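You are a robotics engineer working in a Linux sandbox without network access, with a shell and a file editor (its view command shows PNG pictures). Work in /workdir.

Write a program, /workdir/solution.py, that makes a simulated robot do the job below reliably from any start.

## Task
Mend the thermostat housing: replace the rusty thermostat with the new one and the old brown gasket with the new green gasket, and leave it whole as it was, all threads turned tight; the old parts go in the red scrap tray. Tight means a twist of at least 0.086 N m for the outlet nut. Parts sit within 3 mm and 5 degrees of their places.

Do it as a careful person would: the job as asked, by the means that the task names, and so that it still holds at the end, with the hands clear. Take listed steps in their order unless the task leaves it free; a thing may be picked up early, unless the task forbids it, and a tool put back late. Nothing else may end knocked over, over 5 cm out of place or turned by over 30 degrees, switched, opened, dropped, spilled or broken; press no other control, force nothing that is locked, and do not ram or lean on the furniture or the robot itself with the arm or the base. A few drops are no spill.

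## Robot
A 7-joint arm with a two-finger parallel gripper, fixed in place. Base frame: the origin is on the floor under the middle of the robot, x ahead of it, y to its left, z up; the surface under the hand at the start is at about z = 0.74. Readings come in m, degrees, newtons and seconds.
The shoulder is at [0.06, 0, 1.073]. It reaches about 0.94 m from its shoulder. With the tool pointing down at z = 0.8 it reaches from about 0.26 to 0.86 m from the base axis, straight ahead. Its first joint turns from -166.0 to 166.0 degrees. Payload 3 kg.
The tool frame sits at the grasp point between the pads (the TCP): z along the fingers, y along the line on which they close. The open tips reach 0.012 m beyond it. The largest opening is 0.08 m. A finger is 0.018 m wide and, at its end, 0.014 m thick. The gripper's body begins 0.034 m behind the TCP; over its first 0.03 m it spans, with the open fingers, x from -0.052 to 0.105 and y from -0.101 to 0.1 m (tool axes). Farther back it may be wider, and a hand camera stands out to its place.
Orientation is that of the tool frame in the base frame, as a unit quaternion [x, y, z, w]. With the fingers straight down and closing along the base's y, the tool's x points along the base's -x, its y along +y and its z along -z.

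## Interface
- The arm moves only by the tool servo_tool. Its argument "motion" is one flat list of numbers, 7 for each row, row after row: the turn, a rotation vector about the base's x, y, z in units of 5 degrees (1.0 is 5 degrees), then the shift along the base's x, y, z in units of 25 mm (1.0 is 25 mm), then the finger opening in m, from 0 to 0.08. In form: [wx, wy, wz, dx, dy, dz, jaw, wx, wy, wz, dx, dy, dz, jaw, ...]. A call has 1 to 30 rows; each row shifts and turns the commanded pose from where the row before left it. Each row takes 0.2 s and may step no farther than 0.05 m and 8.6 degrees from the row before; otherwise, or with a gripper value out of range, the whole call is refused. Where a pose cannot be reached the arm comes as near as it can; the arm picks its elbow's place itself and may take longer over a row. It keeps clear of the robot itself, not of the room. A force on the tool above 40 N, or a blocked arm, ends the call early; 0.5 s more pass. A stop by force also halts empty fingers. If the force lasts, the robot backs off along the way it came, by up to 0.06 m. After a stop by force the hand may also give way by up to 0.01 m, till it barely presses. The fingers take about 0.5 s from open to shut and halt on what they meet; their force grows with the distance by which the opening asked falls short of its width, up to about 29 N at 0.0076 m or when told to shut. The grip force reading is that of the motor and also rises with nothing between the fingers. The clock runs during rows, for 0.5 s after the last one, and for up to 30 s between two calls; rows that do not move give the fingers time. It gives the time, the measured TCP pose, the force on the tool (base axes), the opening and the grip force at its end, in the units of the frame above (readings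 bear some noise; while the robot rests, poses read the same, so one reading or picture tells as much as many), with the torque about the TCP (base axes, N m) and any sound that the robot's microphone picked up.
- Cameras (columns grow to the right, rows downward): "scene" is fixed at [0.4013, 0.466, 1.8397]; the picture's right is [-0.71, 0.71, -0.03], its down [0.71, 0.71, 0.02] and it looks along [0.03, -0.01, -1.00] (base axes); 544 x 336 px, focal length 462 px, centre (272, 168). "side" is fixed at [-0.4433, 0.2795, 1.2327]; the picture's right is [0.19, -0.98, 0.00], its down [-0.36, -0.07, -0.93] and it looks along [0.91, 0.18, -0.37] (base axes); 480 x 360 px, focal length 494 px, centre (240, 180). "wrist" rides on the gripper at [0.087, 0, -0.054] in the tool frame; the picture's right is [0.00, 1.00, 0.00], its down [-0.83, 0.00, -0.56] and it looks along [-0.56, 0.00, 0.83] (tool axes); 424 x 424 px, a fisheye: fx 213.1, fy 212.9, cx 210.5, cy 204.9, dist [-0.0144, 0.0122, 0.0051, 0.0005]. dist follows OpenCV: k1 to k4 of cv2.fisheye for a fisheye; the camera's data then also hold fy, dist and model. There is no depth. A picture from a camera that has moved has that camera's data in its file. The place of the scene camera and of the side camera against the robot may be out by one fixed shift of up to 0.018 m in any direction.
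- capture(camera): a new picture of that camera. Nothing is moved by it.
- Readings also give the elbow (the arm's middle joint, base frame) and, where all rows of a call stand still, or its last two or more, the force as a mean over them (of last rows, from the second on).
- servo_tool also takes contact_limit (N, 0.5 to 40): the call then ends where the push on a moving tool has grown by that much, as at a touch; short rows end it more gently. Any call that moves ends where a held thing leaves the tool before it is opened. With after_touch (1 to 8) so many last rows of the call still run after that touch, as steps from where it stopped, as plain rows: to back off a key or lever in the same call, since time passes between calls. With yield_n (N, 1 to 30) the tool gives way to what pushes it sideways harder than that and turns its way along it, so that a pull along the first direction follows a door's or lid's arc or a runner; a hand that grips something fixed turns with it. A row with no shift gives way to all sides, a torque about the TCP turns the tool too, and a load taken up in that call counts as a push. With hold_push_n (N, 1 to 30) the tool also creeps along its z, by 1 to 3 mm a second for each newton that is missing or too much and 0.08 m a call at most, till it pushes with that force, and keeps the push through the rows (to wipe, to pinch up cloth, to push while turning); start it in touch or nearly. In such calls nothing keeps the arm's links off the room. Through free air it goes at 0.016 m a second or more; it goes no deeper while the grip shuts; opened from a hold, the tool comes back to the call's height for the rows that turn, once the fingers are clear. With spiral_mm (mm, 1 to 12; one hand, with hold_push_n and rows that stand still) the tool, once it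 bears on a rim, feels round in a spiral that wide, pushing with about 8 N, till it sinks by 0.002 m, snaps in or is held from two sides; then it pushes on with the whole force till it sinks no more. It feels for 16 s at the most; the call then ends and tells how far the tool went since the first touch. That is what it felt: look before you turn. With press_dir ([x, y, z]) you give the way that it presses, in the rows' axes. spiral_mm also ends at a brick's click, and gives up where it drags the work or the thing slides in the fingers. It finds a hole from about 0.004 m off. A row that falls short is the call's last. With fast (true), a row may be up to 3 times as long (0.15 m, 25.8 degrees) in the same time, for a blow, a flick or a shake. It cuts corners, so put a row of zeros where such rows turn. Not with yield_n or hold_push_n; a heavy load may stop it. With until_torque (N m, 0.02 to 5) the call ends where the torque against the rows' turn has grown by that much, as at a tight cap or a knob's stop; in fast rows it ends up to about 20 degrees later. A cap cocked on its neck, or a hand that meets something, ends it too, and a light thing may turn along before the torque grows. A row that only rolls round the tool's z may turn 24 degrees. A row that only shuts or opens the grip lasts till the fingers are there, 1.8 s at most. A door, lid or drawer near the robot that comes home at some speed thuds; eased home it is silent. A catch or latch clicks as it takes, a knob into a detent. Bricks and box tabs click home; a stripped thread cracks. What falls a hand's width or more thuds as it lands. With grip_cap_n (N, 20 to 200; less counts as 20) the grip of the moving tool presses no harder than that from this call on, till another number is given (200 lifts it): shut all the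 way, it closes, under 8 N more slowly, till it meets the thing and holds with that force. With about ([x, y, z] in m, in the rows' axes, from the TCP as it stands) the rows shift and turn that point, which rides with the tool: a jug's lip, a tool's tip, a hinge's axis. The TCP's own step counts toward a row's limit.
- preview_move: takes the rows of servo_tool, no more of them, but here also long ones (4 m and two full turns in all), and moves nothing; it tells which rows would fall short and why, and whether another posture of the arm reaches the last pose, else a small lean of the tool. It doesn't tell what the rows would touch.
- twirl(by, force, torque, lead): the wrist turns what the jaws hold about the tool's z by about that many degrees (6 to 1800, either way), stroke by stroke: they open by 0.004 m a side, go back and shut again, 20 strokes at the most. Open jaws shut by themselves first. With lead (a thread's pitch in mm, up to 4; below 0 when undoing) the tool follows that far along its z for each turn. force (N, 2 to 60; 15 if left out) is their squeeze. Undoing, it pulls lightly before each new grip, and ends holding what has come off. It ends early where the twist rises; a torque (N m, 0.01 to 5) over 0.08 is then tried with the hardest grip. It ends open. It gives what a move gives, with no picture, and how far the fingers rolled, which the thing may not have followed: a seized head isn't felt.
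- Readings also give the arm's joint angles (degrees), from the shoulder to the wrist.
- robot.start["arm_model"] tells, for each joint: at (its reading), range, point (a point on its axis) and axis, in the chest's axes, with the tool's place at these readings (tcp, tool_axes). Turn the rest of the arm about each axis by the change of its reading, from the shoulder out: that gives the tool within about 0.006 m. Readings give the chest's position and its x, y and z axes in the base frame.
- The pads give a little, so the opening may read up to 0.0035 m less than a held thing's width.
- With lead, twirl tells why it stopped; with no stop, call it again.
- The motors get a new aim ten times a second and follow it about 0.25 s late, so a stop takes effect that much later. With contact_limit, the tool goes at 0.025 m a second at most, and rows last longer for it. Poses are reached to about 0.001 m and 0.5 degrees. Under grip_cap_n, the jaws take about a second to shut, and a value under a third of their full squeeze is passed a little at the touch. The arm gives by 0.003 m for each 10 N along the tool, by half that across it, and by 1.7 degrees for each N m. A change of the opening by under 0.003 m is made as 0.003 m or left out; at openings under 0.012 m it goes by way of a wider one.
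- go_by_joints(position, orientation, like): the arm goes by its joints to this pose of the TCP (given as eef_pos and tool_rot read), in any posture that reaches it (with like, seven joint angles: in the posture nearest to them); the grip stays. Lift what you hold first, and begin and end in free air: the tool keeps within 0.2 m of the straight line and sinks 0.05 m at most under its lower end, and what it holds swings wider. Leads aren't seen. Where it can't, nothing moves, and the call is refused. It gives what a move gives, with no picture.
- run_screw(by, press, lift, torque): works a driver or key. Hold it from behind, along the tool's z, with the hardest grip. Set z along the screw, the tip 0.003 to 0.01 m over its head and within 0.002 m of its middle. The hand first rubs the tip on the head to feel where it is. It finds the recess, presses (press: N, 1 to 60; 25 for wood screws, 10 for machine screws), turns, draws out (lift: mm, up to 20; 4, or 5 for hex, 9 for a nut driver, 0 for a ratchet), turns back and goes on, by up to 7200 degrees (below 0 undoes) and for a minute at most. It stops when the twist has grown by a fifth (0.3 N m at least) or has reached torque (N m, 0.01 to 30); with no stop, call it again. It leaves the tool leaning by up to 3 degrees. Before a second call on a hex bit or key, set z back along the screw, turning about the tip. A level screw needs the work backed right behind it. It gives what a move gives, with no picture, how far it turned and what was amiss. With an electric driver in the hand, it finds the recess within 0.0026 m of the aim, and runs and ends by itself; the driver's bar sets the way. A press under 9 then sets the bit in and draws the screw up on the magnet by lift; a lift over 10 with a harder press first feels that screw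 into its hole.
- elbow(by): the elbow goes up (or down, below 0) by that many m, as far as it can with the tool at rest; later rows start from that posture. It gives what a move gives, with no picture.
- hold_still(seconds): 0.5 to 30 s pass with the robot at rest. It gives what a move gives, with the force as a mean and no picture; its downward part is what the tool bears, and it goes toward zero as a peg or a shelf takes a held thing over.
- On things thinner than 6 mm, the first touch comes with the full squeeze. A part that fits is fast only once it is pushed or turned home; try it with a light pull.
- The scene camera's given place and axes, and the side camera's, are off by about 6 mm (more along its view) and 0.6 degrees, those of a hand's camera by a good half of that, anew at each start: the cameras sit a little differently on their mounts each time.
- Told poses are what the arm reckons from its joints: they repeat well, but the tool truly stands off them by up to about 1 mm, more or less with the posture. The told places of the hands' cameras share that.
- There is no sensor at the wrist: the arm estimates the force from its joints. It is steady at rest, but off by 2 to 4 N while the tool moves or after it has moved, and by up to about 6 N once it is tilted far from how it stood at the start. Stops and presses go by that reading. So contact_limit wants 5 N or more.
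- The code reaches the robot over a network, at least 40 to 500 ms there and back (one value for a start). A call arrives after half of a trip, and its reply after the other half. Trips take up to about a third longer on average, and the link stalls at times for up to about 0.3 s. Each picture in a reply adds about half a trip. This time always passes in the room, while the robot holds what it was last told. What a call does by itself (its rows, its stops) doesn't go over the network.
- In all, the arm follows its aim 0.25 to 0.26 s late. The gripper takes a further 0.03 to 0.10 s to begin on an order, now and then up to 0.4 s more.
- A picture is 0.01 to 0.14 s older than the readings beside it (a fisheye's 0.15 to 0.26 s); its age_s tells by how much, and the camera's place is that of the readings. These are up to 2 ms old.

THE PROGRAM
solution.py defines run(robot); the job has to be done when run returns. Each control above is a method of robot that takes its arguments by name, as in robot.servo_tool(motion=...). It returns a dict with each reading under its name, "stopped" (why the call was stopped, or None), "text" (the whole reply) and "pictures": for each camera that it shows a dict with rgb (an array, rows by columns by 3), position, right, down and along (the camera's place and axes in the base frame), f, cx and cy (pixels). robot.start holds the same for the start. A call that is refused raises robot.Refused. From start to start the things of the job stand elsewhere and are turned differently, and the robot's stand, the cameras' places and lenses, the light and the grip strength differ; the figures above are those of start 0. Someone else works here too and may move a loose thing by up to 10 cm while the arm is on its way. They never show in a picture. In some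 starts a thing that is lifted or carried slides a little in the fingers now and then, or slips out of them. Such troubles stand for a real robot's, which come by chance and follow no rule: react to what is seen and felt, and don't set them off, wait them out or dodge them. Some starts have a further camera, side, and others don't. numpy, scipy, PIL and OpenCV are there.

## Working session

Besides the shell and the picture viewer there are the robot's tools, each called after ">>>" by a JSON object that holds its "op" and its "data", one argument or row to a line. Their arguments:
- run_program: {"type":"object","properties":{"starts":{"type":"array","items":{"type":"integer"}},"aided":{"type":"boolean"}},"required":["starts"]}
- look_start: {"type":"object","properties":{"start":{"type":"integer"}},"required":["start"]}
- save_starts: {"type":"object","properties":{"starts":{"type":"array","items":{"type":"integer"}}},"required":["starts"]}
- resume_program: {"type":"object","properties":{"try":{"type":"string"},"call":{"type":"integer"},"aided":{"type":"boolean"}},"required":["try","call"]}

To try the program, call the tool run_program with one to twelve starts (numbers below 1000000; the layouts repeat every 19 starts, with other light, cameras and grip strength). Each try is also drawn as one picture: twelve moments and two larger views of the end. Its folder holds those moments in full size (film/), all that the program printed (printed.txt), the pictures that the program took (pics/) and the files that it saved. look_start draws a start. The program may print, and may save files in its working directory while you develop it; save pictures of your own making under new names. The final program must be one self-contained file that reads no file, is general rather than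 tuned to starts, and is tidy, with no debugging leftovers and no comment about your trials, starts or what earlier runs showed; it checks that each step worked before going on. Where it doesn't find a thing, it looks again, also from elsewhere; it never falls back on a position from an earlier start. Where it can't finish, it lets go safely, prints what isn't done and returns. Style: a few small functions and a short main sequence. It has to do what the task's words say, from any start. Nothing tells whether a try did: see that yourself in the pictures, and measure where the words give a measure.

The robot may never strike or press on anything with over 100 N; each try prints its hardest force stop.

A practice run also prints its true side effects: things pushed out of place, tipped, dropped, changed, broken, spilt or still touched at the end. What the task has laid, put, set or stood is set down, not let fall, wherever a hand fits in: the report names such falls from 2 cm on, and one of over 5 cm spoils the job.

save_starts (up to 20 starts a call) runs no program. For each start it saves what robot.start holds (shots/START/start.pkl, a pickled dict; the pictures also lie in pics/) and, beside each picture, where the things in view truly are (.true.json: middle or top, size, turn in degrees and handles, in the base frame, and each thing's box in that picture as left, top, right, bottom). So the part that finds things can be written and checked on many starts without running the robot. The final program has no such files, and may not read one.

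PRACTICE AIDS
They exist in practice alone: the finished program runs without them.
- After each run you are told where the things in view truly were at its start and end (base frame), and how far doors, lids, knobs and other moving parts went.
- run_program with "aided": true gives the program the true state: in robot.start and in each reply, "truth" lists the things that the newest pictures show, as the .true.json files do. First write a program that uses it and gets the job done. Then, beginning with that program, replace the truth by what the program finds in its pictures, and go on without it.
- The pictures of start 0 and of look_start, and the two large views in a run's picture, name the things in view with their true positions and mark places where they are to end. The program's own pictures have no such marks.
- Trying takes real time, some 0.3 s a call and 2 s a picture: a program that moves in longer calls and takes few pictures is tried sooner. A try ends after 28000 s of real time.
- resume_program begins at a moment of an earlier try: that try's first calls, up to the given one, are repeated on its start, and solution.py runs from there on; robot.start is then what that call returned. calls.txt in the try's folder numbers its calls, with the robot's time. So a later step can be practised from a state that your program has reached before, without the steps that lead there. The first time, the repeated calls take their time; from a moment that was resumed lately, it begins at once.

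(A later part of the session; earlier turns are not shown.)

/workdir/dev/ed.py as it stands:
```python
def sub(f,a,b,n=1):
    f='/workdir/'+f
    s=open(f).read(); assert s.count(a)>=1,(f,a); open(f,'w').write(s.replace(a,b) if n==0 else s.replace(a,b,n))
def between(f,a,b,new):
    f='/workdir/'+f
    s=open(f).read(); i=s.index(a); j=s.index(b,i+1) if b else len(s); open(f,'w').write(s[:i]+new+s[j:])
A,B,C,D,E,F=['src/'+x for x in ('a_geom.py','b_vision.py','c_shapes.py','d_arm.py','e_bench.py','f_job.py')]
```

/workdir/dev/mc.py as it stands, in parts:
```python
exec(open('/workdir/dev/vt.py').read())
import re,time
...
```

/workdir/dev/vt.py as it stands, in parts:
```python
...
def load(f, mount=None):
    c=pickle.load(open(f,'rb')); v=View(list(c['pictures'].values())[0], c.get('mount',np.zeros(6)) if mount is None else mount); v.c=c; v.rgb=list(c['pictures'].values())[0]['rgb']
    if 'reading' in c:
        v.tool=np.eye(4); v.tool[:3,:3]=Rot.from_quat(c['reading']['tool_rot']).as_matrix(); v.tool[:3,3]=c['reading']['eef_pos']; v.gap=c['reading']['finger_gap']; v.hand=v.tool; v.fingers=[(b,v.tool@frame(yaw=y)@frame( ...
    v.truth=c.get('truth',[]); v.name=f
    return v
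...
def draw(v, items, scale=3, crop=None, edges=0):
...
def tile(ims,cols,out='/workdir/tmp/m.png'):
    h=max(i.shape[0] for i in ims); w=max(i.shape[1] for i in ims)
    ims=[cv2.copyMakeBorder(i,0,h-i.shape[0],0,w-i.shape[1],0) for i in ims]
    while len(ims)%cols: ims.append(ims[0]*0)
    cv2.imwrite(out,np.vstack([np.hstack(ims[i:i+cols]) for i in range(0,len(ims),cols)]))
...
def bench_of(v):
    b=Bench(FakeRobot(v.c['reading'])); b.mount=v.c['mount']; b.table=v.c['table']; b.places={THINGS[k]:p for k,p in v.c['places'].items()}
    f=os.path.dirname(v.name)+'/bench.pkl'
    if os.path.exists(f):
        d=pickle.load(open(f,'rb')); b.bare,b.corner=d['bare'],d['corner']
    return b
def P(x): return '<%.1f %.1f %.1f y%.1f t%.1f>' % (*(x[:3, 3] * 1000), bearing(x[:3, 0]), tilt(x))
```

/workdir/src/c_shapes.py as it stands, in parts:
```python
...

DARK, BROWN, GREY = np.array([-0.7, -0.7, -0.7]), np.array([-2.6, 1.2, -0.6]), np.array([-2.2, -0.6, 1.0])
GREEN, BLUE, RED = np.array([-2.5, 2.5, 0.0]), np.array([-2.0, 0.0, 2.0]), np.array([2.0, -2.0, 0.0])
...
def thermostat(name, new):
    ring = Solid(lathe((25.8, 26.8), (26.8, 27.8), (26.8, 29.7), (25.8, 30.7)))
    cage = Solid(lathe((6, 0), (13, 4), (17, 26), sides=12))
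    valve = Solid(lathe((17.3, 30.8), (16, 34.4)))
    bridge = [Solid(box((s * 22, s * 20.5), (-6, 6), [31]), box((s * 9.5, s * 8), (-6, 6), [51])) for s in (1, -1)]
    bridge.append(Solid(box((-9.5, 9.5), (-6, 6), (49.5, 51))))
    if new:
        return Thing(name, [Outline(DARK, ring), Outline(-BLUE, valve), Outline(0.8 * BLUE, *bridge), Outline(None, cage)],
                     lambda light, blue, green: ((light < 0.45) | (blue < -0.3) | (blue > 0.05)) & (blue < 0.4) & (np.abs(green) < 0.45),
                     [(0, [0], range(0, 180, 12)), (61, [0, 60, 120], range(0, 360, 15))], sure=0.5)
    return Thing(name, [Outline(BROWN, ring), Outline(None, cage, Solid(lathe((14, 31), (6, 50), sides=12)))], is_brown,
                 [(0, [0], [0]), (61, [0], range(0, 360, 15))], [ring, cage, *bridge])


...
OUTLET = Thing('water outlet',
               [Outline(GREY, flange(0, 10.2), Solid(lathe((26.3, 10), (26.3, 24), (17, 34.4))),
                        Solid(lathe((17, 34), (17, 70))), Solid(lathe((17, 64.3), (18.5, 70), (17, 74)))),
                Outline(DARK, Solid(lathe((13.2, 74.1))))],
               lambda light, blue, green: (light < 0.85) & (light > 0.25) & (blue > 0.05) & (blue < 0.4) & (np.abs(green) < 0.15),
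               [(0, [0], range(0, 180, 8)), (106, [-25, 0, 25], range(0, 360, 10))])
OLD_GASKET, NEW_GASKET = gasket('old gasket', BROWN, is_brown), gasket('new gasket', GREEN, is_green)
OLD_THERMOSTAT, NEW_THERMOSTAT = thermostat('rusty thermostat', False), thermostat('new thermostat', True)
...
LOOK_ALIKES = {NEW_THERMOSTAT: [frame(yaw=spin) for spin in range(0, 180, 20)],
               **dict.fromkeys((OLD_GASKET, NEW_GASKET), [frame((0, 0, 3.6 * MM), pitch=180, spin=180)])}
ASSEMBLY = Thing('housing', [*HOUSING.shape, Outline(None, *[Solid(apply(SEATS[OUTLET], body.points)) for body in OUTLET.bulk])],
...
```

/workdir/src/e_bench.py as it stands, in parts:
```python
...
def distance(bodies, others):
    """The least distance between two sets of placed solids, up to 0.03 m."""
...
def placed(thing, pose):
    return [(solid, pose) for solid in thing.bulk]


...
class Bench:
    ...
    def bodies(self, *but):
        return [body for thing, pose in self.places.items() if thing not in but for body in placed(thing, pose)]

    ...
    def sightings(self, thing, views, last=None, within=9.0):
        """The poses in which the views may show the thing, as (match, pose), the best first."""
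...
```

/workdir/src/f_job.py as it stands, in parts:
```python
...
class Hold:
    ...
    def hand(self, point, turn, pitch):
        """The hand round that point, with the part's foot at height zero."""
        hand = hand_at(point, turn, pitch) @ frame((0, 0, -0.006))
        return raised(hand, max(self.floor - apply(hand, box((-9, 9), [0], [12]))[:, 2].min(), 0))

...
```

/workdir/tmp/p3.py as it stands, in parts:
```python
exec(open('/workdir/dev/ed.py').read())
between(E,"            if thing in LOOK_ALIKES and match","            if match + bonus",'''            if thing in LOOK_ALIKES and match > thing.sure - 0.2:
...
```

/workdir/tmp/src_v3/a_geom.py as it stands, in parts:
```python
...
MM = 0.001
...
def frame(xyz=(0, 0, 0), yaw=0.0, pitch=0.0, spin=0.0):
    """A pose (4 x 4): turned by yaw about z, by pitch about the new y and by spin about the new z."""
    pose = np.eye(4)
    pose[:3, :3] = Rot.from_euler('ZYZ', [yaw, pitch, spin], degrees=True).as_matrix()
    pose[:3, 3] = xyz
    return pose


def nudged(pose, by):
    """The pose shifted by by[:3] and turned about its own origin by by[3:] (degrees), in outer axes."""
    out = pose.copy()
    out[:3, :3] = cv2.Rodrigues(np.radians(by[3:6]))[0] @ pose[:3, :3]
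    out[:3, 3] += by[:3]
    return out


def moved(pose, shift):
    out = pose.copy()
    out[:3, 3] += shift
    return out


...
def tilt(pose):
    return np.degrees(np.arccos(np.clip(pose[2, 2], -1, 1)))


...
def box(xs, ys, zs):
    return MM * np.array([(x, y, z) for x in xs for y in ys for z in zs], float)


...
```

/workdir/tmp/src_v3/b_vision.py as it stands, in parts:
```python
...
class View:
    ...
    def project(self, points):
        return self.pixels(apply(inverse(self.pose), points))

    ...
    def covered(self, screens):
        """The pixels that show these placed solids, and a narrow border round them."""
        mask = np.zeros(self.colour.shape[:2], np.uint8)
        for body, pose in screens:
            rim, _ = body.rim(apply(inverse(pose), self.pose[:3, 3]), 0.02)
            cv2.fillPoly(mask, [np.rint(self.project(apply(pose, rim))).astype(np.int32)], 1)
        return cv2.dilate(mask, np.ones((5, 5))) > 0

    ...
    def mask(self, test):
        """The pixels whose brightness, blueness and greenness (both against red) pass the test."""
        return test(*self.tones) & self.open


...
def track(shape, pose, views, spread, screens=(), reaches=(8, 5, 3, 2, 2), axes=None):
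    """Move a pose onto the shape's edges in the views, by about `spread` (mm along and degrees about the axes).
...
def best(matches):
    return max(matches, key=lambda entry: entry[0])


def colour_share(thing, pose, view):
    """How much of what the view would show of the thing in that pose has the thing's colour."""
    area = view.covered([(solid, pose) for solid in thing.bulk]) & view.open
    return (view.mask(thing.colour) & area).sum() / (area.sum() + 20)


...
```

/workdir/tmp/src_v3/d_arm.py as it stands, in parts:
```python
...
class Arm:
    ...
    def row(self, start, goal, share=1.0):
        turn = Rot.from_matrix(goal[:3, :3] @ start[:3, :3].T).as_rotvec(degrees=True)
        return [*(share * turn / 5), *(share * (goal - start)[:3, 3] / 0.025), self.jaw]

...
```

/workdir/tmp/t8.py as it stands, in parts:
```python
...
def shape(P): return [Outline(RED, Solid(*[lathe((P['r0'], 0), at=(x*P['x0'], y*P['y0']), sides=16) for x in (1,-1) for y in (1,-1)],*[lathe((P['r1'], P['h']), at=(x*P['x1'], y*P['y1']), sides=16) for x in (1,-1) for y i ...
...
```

View /workdir/tmp/m.png

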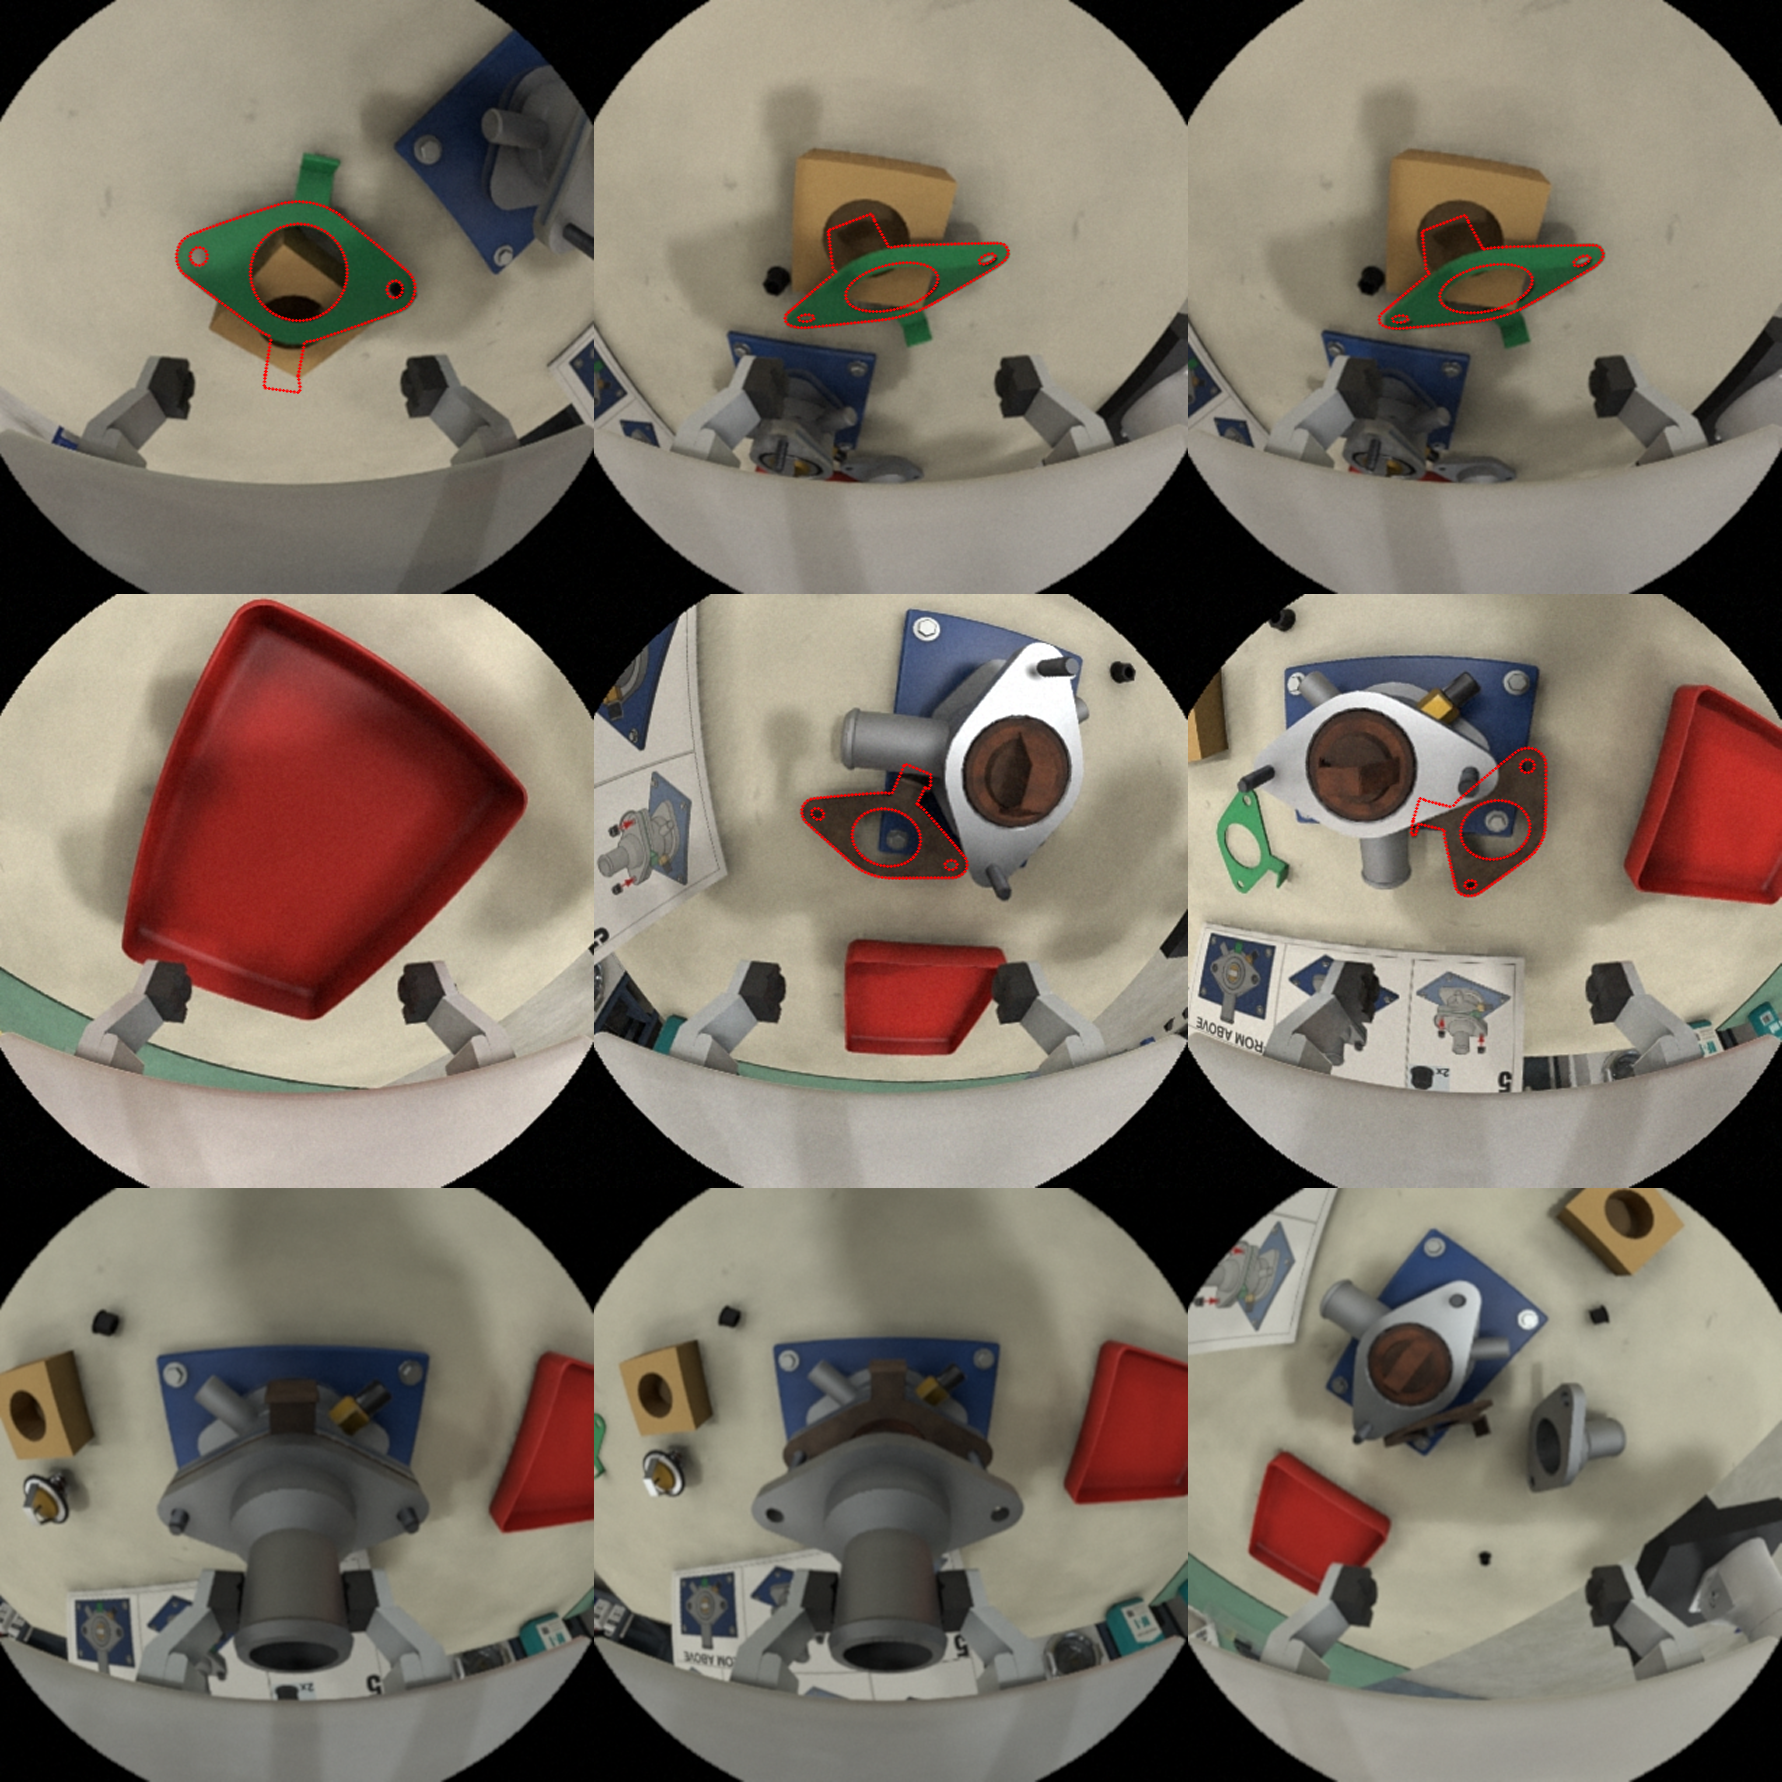

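```bash
cd /workdir; python - <<'E'
exec(open('dev/vt.py').read())
ims=[]
vs=[load(f'runs/024_start30/v{n}.pkl') for n in (27,28,29,30)]
b=bench_of(vs[0])
for pair in (vs[:2],vs[2:]):
    r=b.sightings(OUTLET,pair,b.places[OUTLET],0.06); m,p=r[0]; print(m,P(p),[colour_share(OUTLET,p,v) for v in pair],[track(OUTLET.shape,p,[v],[1]*6,b.bodies(OUTLET),(2,))[0] for v in pair])
    for v in pair: ims.append(draw(v,[(OUTLET.shape,p,b.bodies(OUTLET))],3,200,edges=2))
for v in vs[:2]:
    ims.append(cv2.resize(v.mask(OUTLET.colour).astype(np.uint8)*255,(600,600))[...,None].repeat(3,2))
    a=v.covered(placed(OUTLET,p))&v.open; print([np.percentile(t[a],[10,50,90]) for t in v.tones])
tile(ims,3)
E
```

```text
0.49631576139323397 <362.0 424.1 776.9 y28.6 t106.3> [np.float64(0.695298135014447), np.float64(0.5273965081805205)] [np.float64(0.36631840850401054), np.float64(0.6119084579809597)]
0.4381659526663081 <361.8 424.0 776.8 y28.2 t106.1> [np.float64(0.7291502087800474), np.float64(0.720417133499957)] [np.float64(0.43307978924709917), np.float64(0.4002687877925363)]
[array([0.38, 0.49, 0.62]), array([0.01, 0.11, 0.16]), array([0.  , 0.03, 0.04])]
[array([0.3 , 0.5 , 0.67]), array([-0.03,  0.08,  0.16]), array([-0.01,  0.02,  0.04])]
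```

View /workdir/tmp/m.png

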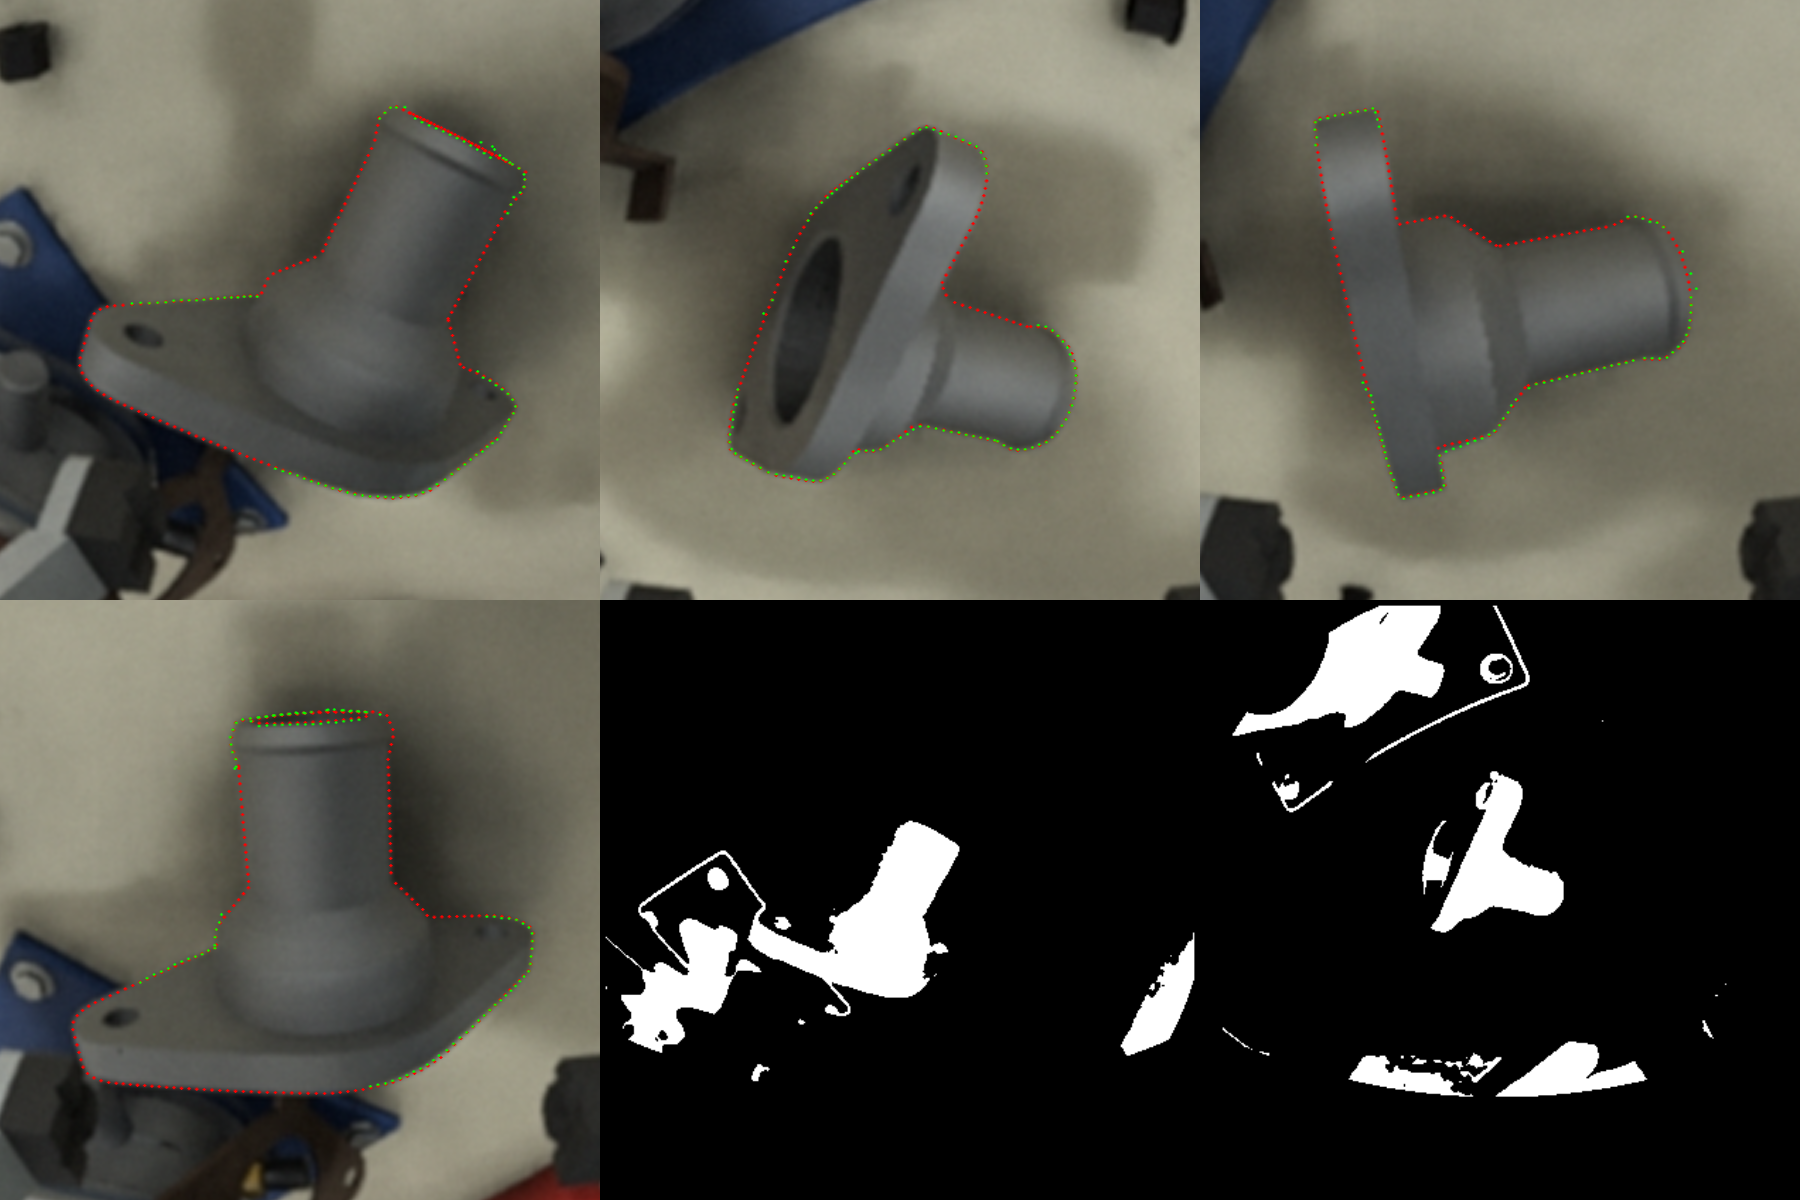

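```bash
cd /workdir; cat > tmp/g1.py <<'E'
exec(open('dev/vt.py').read())
import random; random.seed(0)
cases={'seated':[], 'table':[], 'lying':[], 'hand':[]}
for f in sorted(glob.glob('runs/0[12][456]_*/v*.pkl')):
    c=pickle.load(open(f,'rb'))
    if 'water outlet' not in c['places'] or not np.any(c['mount']): continue
    p=c['places']['water outlet']
    if c['load']:
        if c['load'][0]=='water outlet': cases['hand'].append(f)
        continue
    if np.linalg.norm(np.array(c['reading']['eef_pos'])[:2]-p[:2,3])>0.03: continue
    cases['lying' if tilt(p)>30 else 'seated' if p[2,3]>0.8 else 'table'].append(f)
shades=[(-2.2,-.6,1),(-3,-.6,2),(-3.5,-.6,2.8),(-4,-.6,3.4),(-5,0,4),(-5,0,4.5)]
for k,fs in cases.items():
    random.shuffle(fs); out=[]
    for f in fs[:40]:
        v=load(f); b=bench_of(v); p=v.hand@v.c['load'][2] if k=='hand' else b.places[OUTLET]; row=[]
        for s in shades:
            OUTLET.shape[0].shade=np.array(s,float)
            m,q=track(OUTLET.shape,p,[v],[2,2,1,1,1,2],b.bodies(OUTLET),(4,2,2))
            f_=track(OUTLET.shape,moved(p,[0.02,0.02,0])@frame(yaw=70),[v],[8,8,1,1,1,8],b.bodies(OUTLET),(7,4,2,2))[0]
            row.append((m,f_))
        out.append(row)
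    out=np.array(out); print(k,len(fs)); print(' p10',np.percentile(out[...,0],10,axis=0),'med',np.median(out[...,0],axis=0),'false max',out[...,1].max(0))
E
python tmp/g1.py
```

```text
seated 144
 p10 [0.51 0.52 0.51 0.51 0.5  0.47] med [0.56 0.56 0.56 0.57 0.57 0.55] false max [0.19 0.19 0.2  0.2  0.2  0.16]
table 176
 p10 [0.71 0.79 0.8  0.81 0.73 0.69] med [0.89 0.9  0.89 0.89 0.86 0.77] false max [0.17 0.15 0.15 0.14 0.14 0.13]
lying 0Traceback (most recent call last):
  File "/workdir/tmp/g1.py", line 24, in <module>
    out=np.array(out); print(k,len(fs)); print(' p10',np.percentile(out[...,0],10,axis=0),'med',np.median(out[...,0],axis=0),'false max',out[...,1].max(0))
                                                                    ~~~^^^^^^^
IndexError: index 0 is out of bounds for axis 0 with size 0
```

```bash
cd /workdir; cat > tmp/g2.py <<'E'
exec(open('dev/vt.py').read())
shades=[(-2.2,-.6,1),(-3,-.6,2),(-3.5,-.6,2.8),(-4,-.6,3.4),(-5,0,4),(-5,0,4.5)]
for f in sorted(glob.glob('runs/0[12]*_*/v*.pkl')):
    c=pickle.load(open(f,'rb'))
    p=c.get('places',{}).get('water outlet')
    if p is None or c['load'] or tilt(p)<30 or np.linalg.norm(np.array(c['reading']['eef_pos'])[:2]-p[:2,3])>0.07: continue
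    v=load(f); b=bench_of(v); row=[]
    for s in shades:
        OUTLET.shape[0].shade=np.array(s,float)
        row.append(track(OUTLET.shape,p,[v],[2,2,1,1,1,2],b.bodies(OUTLET),(4,2,2))[0])
    print(f[5:],np.array(row))
E
python tmp/g2.py | head -30
```

```text
013_start0/v102.pkl [0.28 0.27 0.25 0.23 0.22 0.2 ]
013_start0/v103.pkl [0.39 0.38 0.36 0.37 0.37 0.35]
013_start0/v112.pkl [0.2  0.2  0.18 0.18 0.18 0.19]
013_start0/v124.pkl [0.2  0.19 0.17 0.17 0.17 0.18]
013_start0/v136.pkl [0.19 0.19 0.18 0.18 0.18 0.19]
013_start0/v28.pkl [0.19 0.18 0.17 0.16 0.17 0.17]
013_start0/v36.pkl [0.13 0.14 0.12 0.13 0.13 0.13]
013_start0/v44.pkl [0.19 0.19 0.17 0.17 0.18 0.18]
013_start0/v60.pkl [0.2  0.2  0.18 0.19 0.17 0.18]
013_start0/v72.pkl [0.17 0.17 0.16 0.16 0.16 0.17]
013_start0/v82.pkl [0.18 0.18 0.17 0.18 0.18 0.15]
013_start0/v86.pkl [0.37 0.36 0.34 0.35 0.35 0.3 ]
013_start0/v87.pkl [0.29 0.28 0.26 0.25 0.23 0.3 ]
013_start0/v96.pkl [0.19 0.18 0.17 0.17 0.18 0.18]
024_start29/v27.pkl [0.72 0.73 0.72 0.73 0.73 0.63]
024_start29/v28.pkl [0.38 0.4  0.4  0.41 0.42 0.42]
024_start29/v29.pkl [0.37 0.4  0.39 0.4  0.41 0.42]
024_start29/v30.pkl [0.75 0.77 0.76 0.77 0.76 0.67]
024_start29/v45.pkl [0.65 0.67 0.7  0.72 0.71 0.62]
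024_start30/v27.pkl [0.36 0.37 0.38 0.39 0.43 0.46]
024_start30/v28.pkl [0.6  0.62 0.63 0.67 0.69 0.59]
024_start30/v29.pkl [0.43 0.49 0.57 0.64 0.72 0.72]
024_start30/v30.pkl [0.4  0.4  0.4  0.41 0.42 0.41]
024_start30/v32.pkl [0.09 0.1  0.12 0.12 0.12 0.12]
024_start30/v33.pkl [0.57 0.58 0.59 0.61 0.62 0.62]
024_start30/v34.pkl [0.39 0.39 0.39 0.4  0.41 0.41]
024_start30/v38.pkl [0.34 0.35 0.36 0.37 0.39 0.38]
024_start30/v39.pkl [0.43 0.49 0.56 0.62 0.69 0.7 ]
024_start30/v40.pkl [0.43 0.48 0.56 0.62 0.69 0.69]
024_start30/v41.pkl [0.38 0.38 0.39 0.4  0.41 0.41]
```

```bash
cd /workdir; python - <<'E'
exec(open('dev/ed.py').read())
sub(C,'np.array([-2.2, -0.6, 1.0])','np.array([-4.5, -0.3, 3.7])')
sub(C,'''(106, [-25, 0, 25], range(0, 360, 10))])''','''(106, [-25, 0, 25], range(0, 360, 10))], sure=0.42)''')
sub(C,'''[(0, [0], range(0, 180, 12)), (61, [0, 60, 120], range(0, 360, 15))], sure=0.5)''','''[(0, [0], range(0, 180, 12)), (61, [0, 60, 120], range(0, 360, 15)), (134, [90], range(0, 360, 15))], sure=0.5)''')
sub(C,'''[(0, [0], [0]), (61, [0], range(0, 360, 15))], [ring''','''[(0, [0], [0]), (61, [0], range(0, 360, 15)), (134, [90], range(0, 360, 15))], [ring''')
sub(C,'''[frame((0, 0, 3.6 * MM), pitch=180, spin=180)])}''','''[frame(yaw=180), *[frame((0, 0, 3.6 * MM), yaw, 180) for yaw in (0, 180)]])}''')
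open('src/b_vision.py','a').write('''

def askew(points, colour, views, centre, reach):
    """Poses within that reach of the centre, turned any way, that lay the points on the colour in all the views."""
    random = np.random.default_rng(0)
    misses = [np.where(view.open, ndimage.distance_transform_edt(~view.mask(colour)), 4) for view in views]
    turns, spots = Rot.random(3000, random), centre + random.uniform(-1, 1, (3000, 3)) * reach
    for scale in np.geomspace(1, 0.04, 40):
        turns = Rot.concatenate([turns, Rot.from_rotvec(random.normal(0, 0.4 * scale, spots.shape)) * turns])
        spots = np.vstack([spots, spots + random.normal(0, 0.02 * scale, spots.shape)])
        laid = (points @ turns.inv().as_matrix() + spots[:, None]).reshape(-1, 3)
        costs = sum(ndimage.map_coordinates(miss, view.project(laid).T[::-1], order=0, cval=4).clip(0, 3 + 20 * scale)
                    for view, miss in zip(views, misses)).reshape(2, -1, len(points)).mean(axis=2)
        keep = costs.argmin(axis=0) * costs.shape[1] + np.arange(costs.shape[1])
        keep = keep[costs.min(axis=0).argsort()[:int(0.89 * len(keep))]]
        turns, spots = turns[keep], spots[keep]
    return [nudged(np.eye(4), np.r_[spot, turn]) for spot, turn in zip(spots, turns.as_rotvec(degrees=True))]
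''')
E
cat > tmp/a1.py <<'E'
exec(open('dev/vt.py').read())
import time
grid=box(np.arange(-54,36,7),np.arange(-63,64,7),[1.8])
SHEET=grid[(np.min([s.distance(grid) for s in OLD_GASKET.bulk],axis=0)<0)&(np.hypot(*grid[:,:2].T)>0.026)]
print(len(SHEET))
ims=[]
for r,ns,g,near in (('024_start29',(36,37),OLD_GASKET,(0.3845,0.5897)),('024_start30',(25,26),OLD_GASKET,(0.44,0.51)),('024_start27',(77,78),NEW_GASKET,(0.541,-0.1332)),('024_start29',(41,42,43),OLD_GASKET,(0.44,0.51))):
    vs=[load(f'runs/{r}/v{n}.pkl') for n in ns]; b=bench_of(vs[0]); t=time.time()
    ps=askew(SHEET,g.colour,vs,np.array([*near,0.79]),[0.15,0.15,0.05]); print(time.time()-t,len(ps))
    res=[track(g.shape,p,vs,(5,5,5,8,8,8),b.bodies(g),(7,4,2,2)) for p in ps]
    print(time.time()-t,[round(m,2) for m,_ in res]); m,p=best(res); print(m,P(p))
    for v in vs[:2]: ims.append(draw(v,[(g.shape,p,b.bodies(g))],2.5,160))
tile(ims,4)
E
python tmp/a1.py
```

```text
86
0.788527250289917 24
1.6980547904968262 [np.float64(0.24), np.float64(0.17), np.float64(0.21), np.float64(0.2), np.float64(0.26), np.float64(0.19), np.float64(0.21), np.float64(0.05), np.float64(0.19), np.float64(0.21), np.float64(0.19), np.float64(0.24), np.float64(0.2), np.float64(0.28), np.float64(0.14), np.float64(0.07), np.float64(0.2), np.float64(0.15), np.float64(0.25), np.float64(0.08), np.float64(0.2), np.float64(0.14), np.float64(0.19), np.float64(0.12)]
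0.2759778918982786 <457.2 517.6 785.0 y-84.5 t97.6>
0.7330000400543213 24
1.4998159408569336 [np.float64(0.03), np.float64(0.0), np.float64(0.0), np.float64(0.0), np.float64(0.02), np.float64(0.0), np.float64(0.0), np.float64(0.0), np.float64(0.01), np.float64(0.04), np.float64(0.02), np.float64(0.0), np.float64(0.06), np.float64(0.01), np.float64(0.02), np.float64(0.08), np.float64(0.04), np.float64(0.02), np.float64(0.13), np.float64(0.0), np.float64(0.0), np.float64(0.07), np.float64(0.12), np.float64(0.03)]
0.13376266361825645 <443.3 530.3 748.4 y30.4 t90.4>
0.7184112071990967 24
1.6646549701690674 [np.float64(0.23), np.float64(0.94), np.float64(0.18), np.float64(0.2), np.float64(0.9), np.float64(0.19), np.float64(0.21), np.float64(0.19), np.float64(0.21), np.float64(0.9), np.float64(0.23), np.float64(0.21), np.float64(0.15), np.float64(0.35), np.float64(0.17), np.float64(0.15), np.float64(0.25), np.float64(0.77), np.float64(0.2), np.float64(0.2), np.float64(0.75), np.float64(0.24), np.float64(0.18), np.float64(0.22)]
0.941157661677586 <524.0 -164.8 767.9 y-61.4 t29.4>
0.9613213539123535 24
2.2172183990478516 [np.float64(0.25), np.float64(0.13), np.float64(0.18), np.float64(0.25), np.float64(0.19), np.float64(0.28), np.float64(0.25), np.float64(0.25), np.float64(0.13), np.float64(0.25), np.float64(0.25), np.float64(0.24), np.float64(0.28), np.float64(0.25), np.float64(0.21), np.float64(0.24), np.float64(0.23), np.float64(0.23), np.float64(0.2), np.float64(0.29), np.float64(0.27), np.float64(0.2), np.float64(0.22), np.float64(0.21)]
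0.2902716083826059 <427.4 529.3 806.3 y-17.3 t83.1>
```

View /workdir/tmp/m.png

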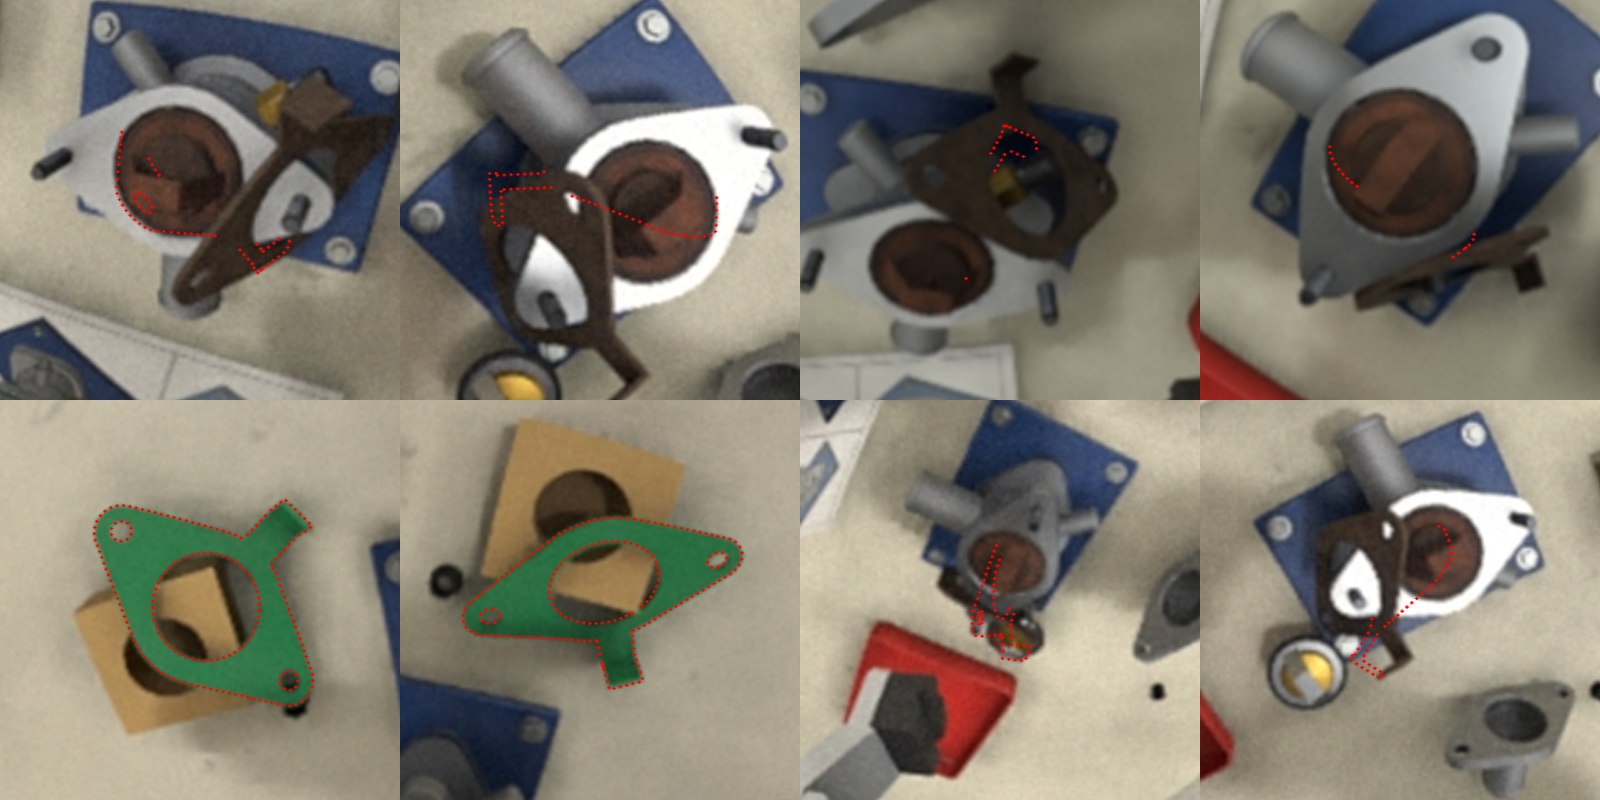

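```bash
cd /workdir; python - <<'E'
exec(open('dev/ed.py').read())
sub(B,'def askew(points, colour, views, centre, reach):','def askew(points, masks, views, centre, reach):')
sub(B,'''    misses = [np.where(view.open, ndimage.distance_transform_edt(~view.mask(colour)), 4) for view in views]''','''    misses = [ndimage.distance_transform_edt(~mask) for mask in masks]''')
sub(B,'cval=4','cval=99')
sub(B,'3000','8000',0)
sub(B,'0.89','0.87')
E
sed -i 's/askew(SHEET,g.colour,vs/askew(SHEET,[v.mask(g.colour)\&~v.covered(placed(OLD_THERMOSTAT,b.places[OLD_THERMOSTAT])[:1]) for v in vs],vs/; s/\[round(m,2) for m,_ in res\]/np.array([m for m,_ in res])/' tmp/a1.py; python tmp/a1.py
```

```text
86
1.7893743515014648 26
2.7488412857055664 [0.29 0.3  0.25 0.26 0.28 0.24 0.21 0.19 0.23 0.21 0.15 0.21 0.16 0.28 0.23 0.22 0.18 0.21 0.21 0.23 0.22 0.23 0.21 0.16 0.22 0.26]
0.29862503268130414 <428.7 544.7 810.5 y38.1 t80.2>
1.7570726871490479 26
2.6650619506835938 [0.47 0.47 0.19 0.4  0.32 0.23 0.42 0.45 0.47 0.41 0.24 0.19 0.35 0.16 0.39 0.41 0.35 0.44 0.46 0.37 0.44 0.22 0.16 0.23 0.26 0.39]
0.46765753334802523 <392.9 515.7 784.7 y70.0 t62.4>
1.645378828048706 26
2.6876401901245117 [0.9  0.94 0.94 0.28 0.25 0.94 0.24 0.9  0.3  0.24 0.25 0.9  0.25 0.23 0.28 0.9  0.21 0.94 0.22 0.18 0.9  0.19 0.2  0.2  0.21 0.22]
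0.941305025338756 <524.0 -164.8 767.9 y-61.4 t29.4>
2.4103214740753174 26
3.6939074993133545 [0.18 0.21 0.23 0.14 0.11 0.17 0.2  0.2  0.19 0.39 0.29 0.25 0.25 0.19 0.23 0.16 0.15 0.18 0.23 0.26 0.25 0.19 0.31 0.18 0.21 0.26]
0.39095937398020814 <535.3 359.5 730.3 y-161.5 t61.3>
```

View /workdir/tmp/m.png

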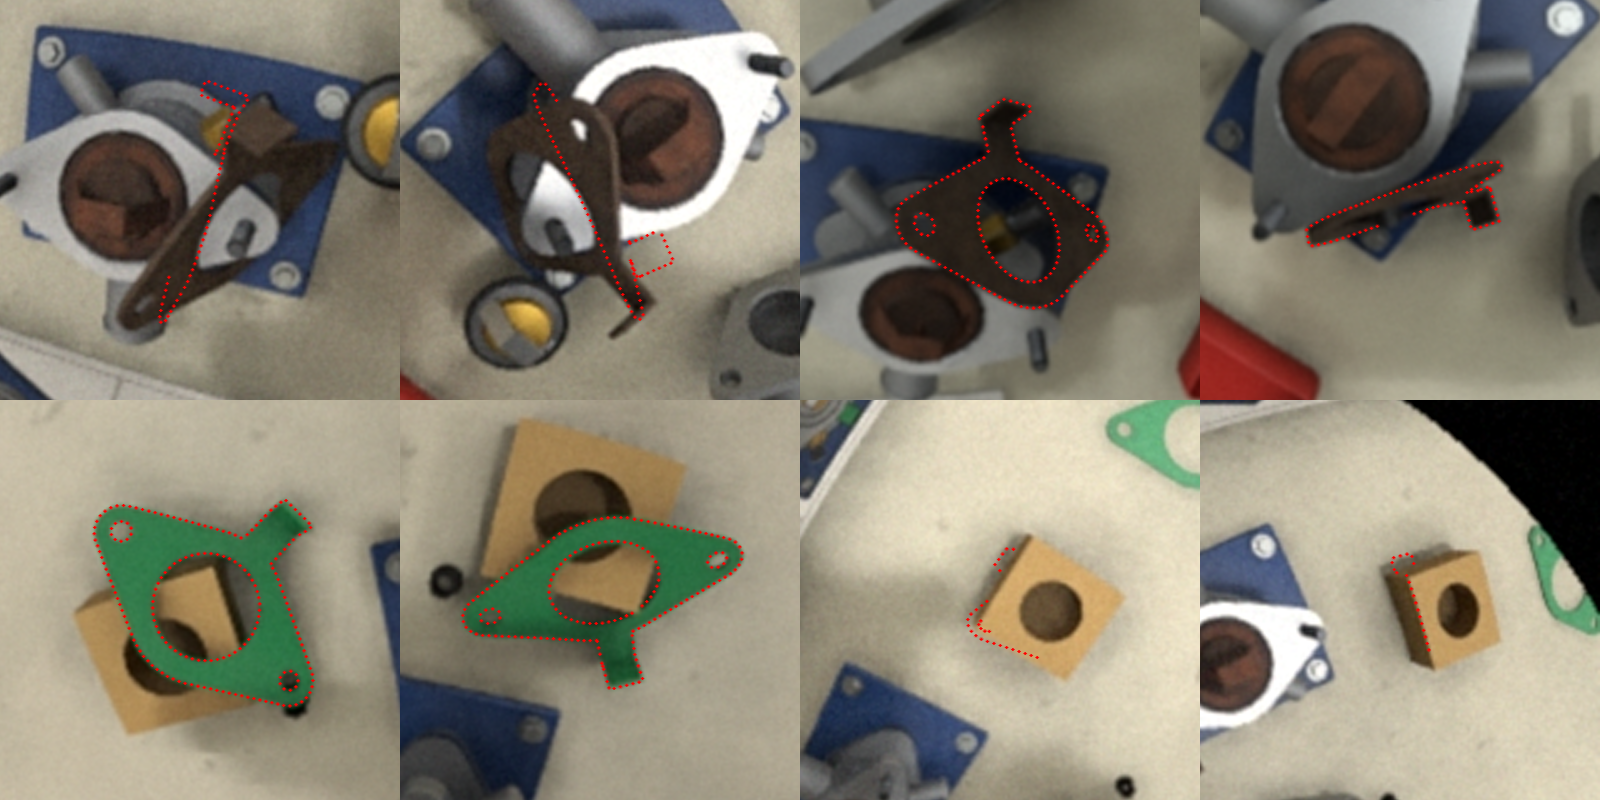

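```bash
cd /workdir; python - <<'E'
exec(open('dev/ed.py').read())
between(B,'def askew(',None,'''def askew(points, signs, views, masks, centre, reach):
    """Poses within reach of the centre, turned any way, that lay points on the views' masks (sign 1) or beside them."""
    random = np.random.default_rng(0)
    depths = [ndimage.distance_transform_edt(~mask) - ndimage.distance_transform_edt(mask) for mask in masks]
    turns, spots = Rot.random(8000, random), centre + random.uniform(-1, 1, (8000, 3)) * reach
    for scale in np.geomspace(1, 0.04, 40):
        turns = Rot.concatenate([turns, Rot.from_rotvec(random.normal(0, 0.4 * scale, spots.shape)) * turns])
        spots = np.vstack([spots, spots + random.normal(0, 0.02 * scale, spots.shape)])
        laid = (points @ turns.inv().as_matrix() + spots[:, None]).reshape(-1, 3)
        misses = [ndimage.map_coordinates(depth, view.project(laid).T[::-1], order=0, cval=99) for view, depth in zip(views, depths)]
        costs = (np.reshape(misses, (len(views), 2, -1, len(points))) * signs).clip(0, 3 + 20 * scale).sum(axis=(0, 3))
        keep = costs.argmin(axis=0) * costs.shape[1] + np.arange(costs.shape[1])
        keep = keep[costs.min(axis=0).argsort()[:int(0.87 * len(keep))]]
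        turns, spots = turns[keep], spots[keep]
    return [nudged(np.eye(4), np.r_[spot, turn]) for spot, turn in zip(spots, turns.as_rotvec(degrees=True))]
''')
E
cat > tmp/a1.py <<'E'
exec(open('dev/vt.py').read())
import time
grid=box(np.arange(-52,46,7),np.arange(-70,71,7),[1.8])
out=np.maximum(np.min([s.distance(grid) for s in OLD_GASKET.bulk],axis=0),0.0246-np.hypot(*grid[:,:2].T))
keep=(out<0)|(out>0.003)&(out<0.012)
SHEET,SIGNS=grid[keep],np.where(out<0,1,float(sys.argv[1]))[keep]
print(len(SHEET),(SIGNS>0).sum())
ims=[]
for r,ns,g,near in (('024_start29',(36,37),OLD_GASKET,(0.3845,0.5897)),('024_start30',(25,26),OLD_GASKET,(0.44,0.51)),('024_start27',(77,78),NEW_GASKET,(0.541,-0.1332)),('024_start29',(41,42,43),OLD_GASKET,(0.44,0.51))):
    vs=[load(f'runs/{r}/v{n}.pkl') for n in ns]; b=bench_of(vs[0]); t=time.time()
    ps=askew(SHEET,SIGNS,vs,[v.mask(g.colour)&~v.covered(placed(OLD_THERMOSTAT,b.places[OLD_THERMOSTAT])[:1]) for v in vs],np.array([*near,0.79]),[0.12,0.12,0.05]); print(time.time()-t,len(ps))
    res=[track(g.shape,p,vs,(5,5,5,8,8,8),b.bodies(g),(7,4,2,2)) for p in ps]
    print(time.time()-t,np.array([m for m,_ in res])); m,p=best(res); print(m,P(p))
    for v in vs[:2]: ims.append(draw(v,[(g.shape,p,b.bodies(g))],2.5,160))
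tile(ims,4)
E
python tmp/a1.py -1;python tmp/a1.py -2
```

```text
174 96
3.6303539276123047 26
4.595642566680908 [0.42 0.34 0.46 0.44 0.36 0.33 0.26 0.38 0.23 0.49 0.4  0.43 0.29 0.31 0.45 0.41 0.32 0.32 0.33 0.23 0.31 0.15 0.3  0.23 0.29 0.2 ]
0.4880569039204465 <415.2 552.2 795.6 y49.4 t62.7>
3.7347302436828613 26
4.754321098327637 [0.47 0.36 0.27 0.46 0.34 0.48 0.39 0.57 0.24 0.33 0.36 0.23 0.36 0.39 0.3  0.47 0.28 0.25 0.29 0.23 0.17 0.34 0.26 0.14 0.22 0.34]
0.5690501812096667 <304.1 633.4 740.2 y5.6 t49.5>
3.6401429176330566 26
4.973503589630127 [0.94 0.9  0.9  0.9  0.8  0.9  0.77 0.77 0.77 0.9  0.8  0.8  0.9  0.94 0.77 0.94 0.94 0.9  0.9  0.77 0.8  0.79 0.8  0.94 0.94 0.81]
0.941489167546507 <524.0 -164.8 767.9 y-61.4 t29.4>
5.028698921203613 26
6.547657012939453 [0.56 0.56 0.33 0.56 0.21 0.56 0.31 0.28 0.33 0.48 0.41 0.35 0.37 0.38 0.4  0.54 0.29 0.53 0.17 0.33 0.16 0.49 0.25 0.29 0.33 0.3 ]
0.5640775066749396 <415.4 552.4 794.5 y49.6 t62.3>
174 96
3.7315163612365723 26
4.691457033157349 [0.44 0.42 0.36 0.3  0.33 0.26 0.07 0.31 0.45 0.29 0.54 0.37 0.3  0.31 0.33 0.41 0.32 0.37 0.13 0.14 0.23 0.34 0.44 0.28 0.37 0.32]
0.5388954890829134 <311.7 651.3 721.6 y5.2 t68.5>
3.6487810611724854 26
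4.613732814788818 [0.47 0.39 0.47 0.46 0.47 0.4  0.36 0.3  0.18 0.38 0.42 0.25 0.34 0.26 0.16 0.15 0.24 0.54 0.35 0.41 0.24 0.21 0.43 0.19 0.34 0.48]
0.5447821622854219 <319.8 659.0 740.5 y10.8 t133.3>
3.6073434352874756 26
4.9078733921051025 [0.9  0.9  0.94 0.94 0.94 0.94 0.94 0.94 0.77 0.77 0.94 0.77 0.9  0.9  0.77 0.9  0.9  0.77 0.94 0.9  0.77 0.83 0.9  0.88 0.8  0.9 ]
0.941342982624056 <524.0 -164.8 767.9 y-61.4 t29.4>
5.414537191390991 26
6.791136980056763 [0.54 0.3  0.32 0.54 0.24 0.36 0.54 0.48 0.36 0.49 0.24 0.4  0.48 0.4  0.48 0.34 0.52 0.31 0.32 0.36 0.35 0.33 0.3  0.29 0.32 0.28]
0.539680015540443 <413.6 555.2 795.9 y49.9 t117.9>
```

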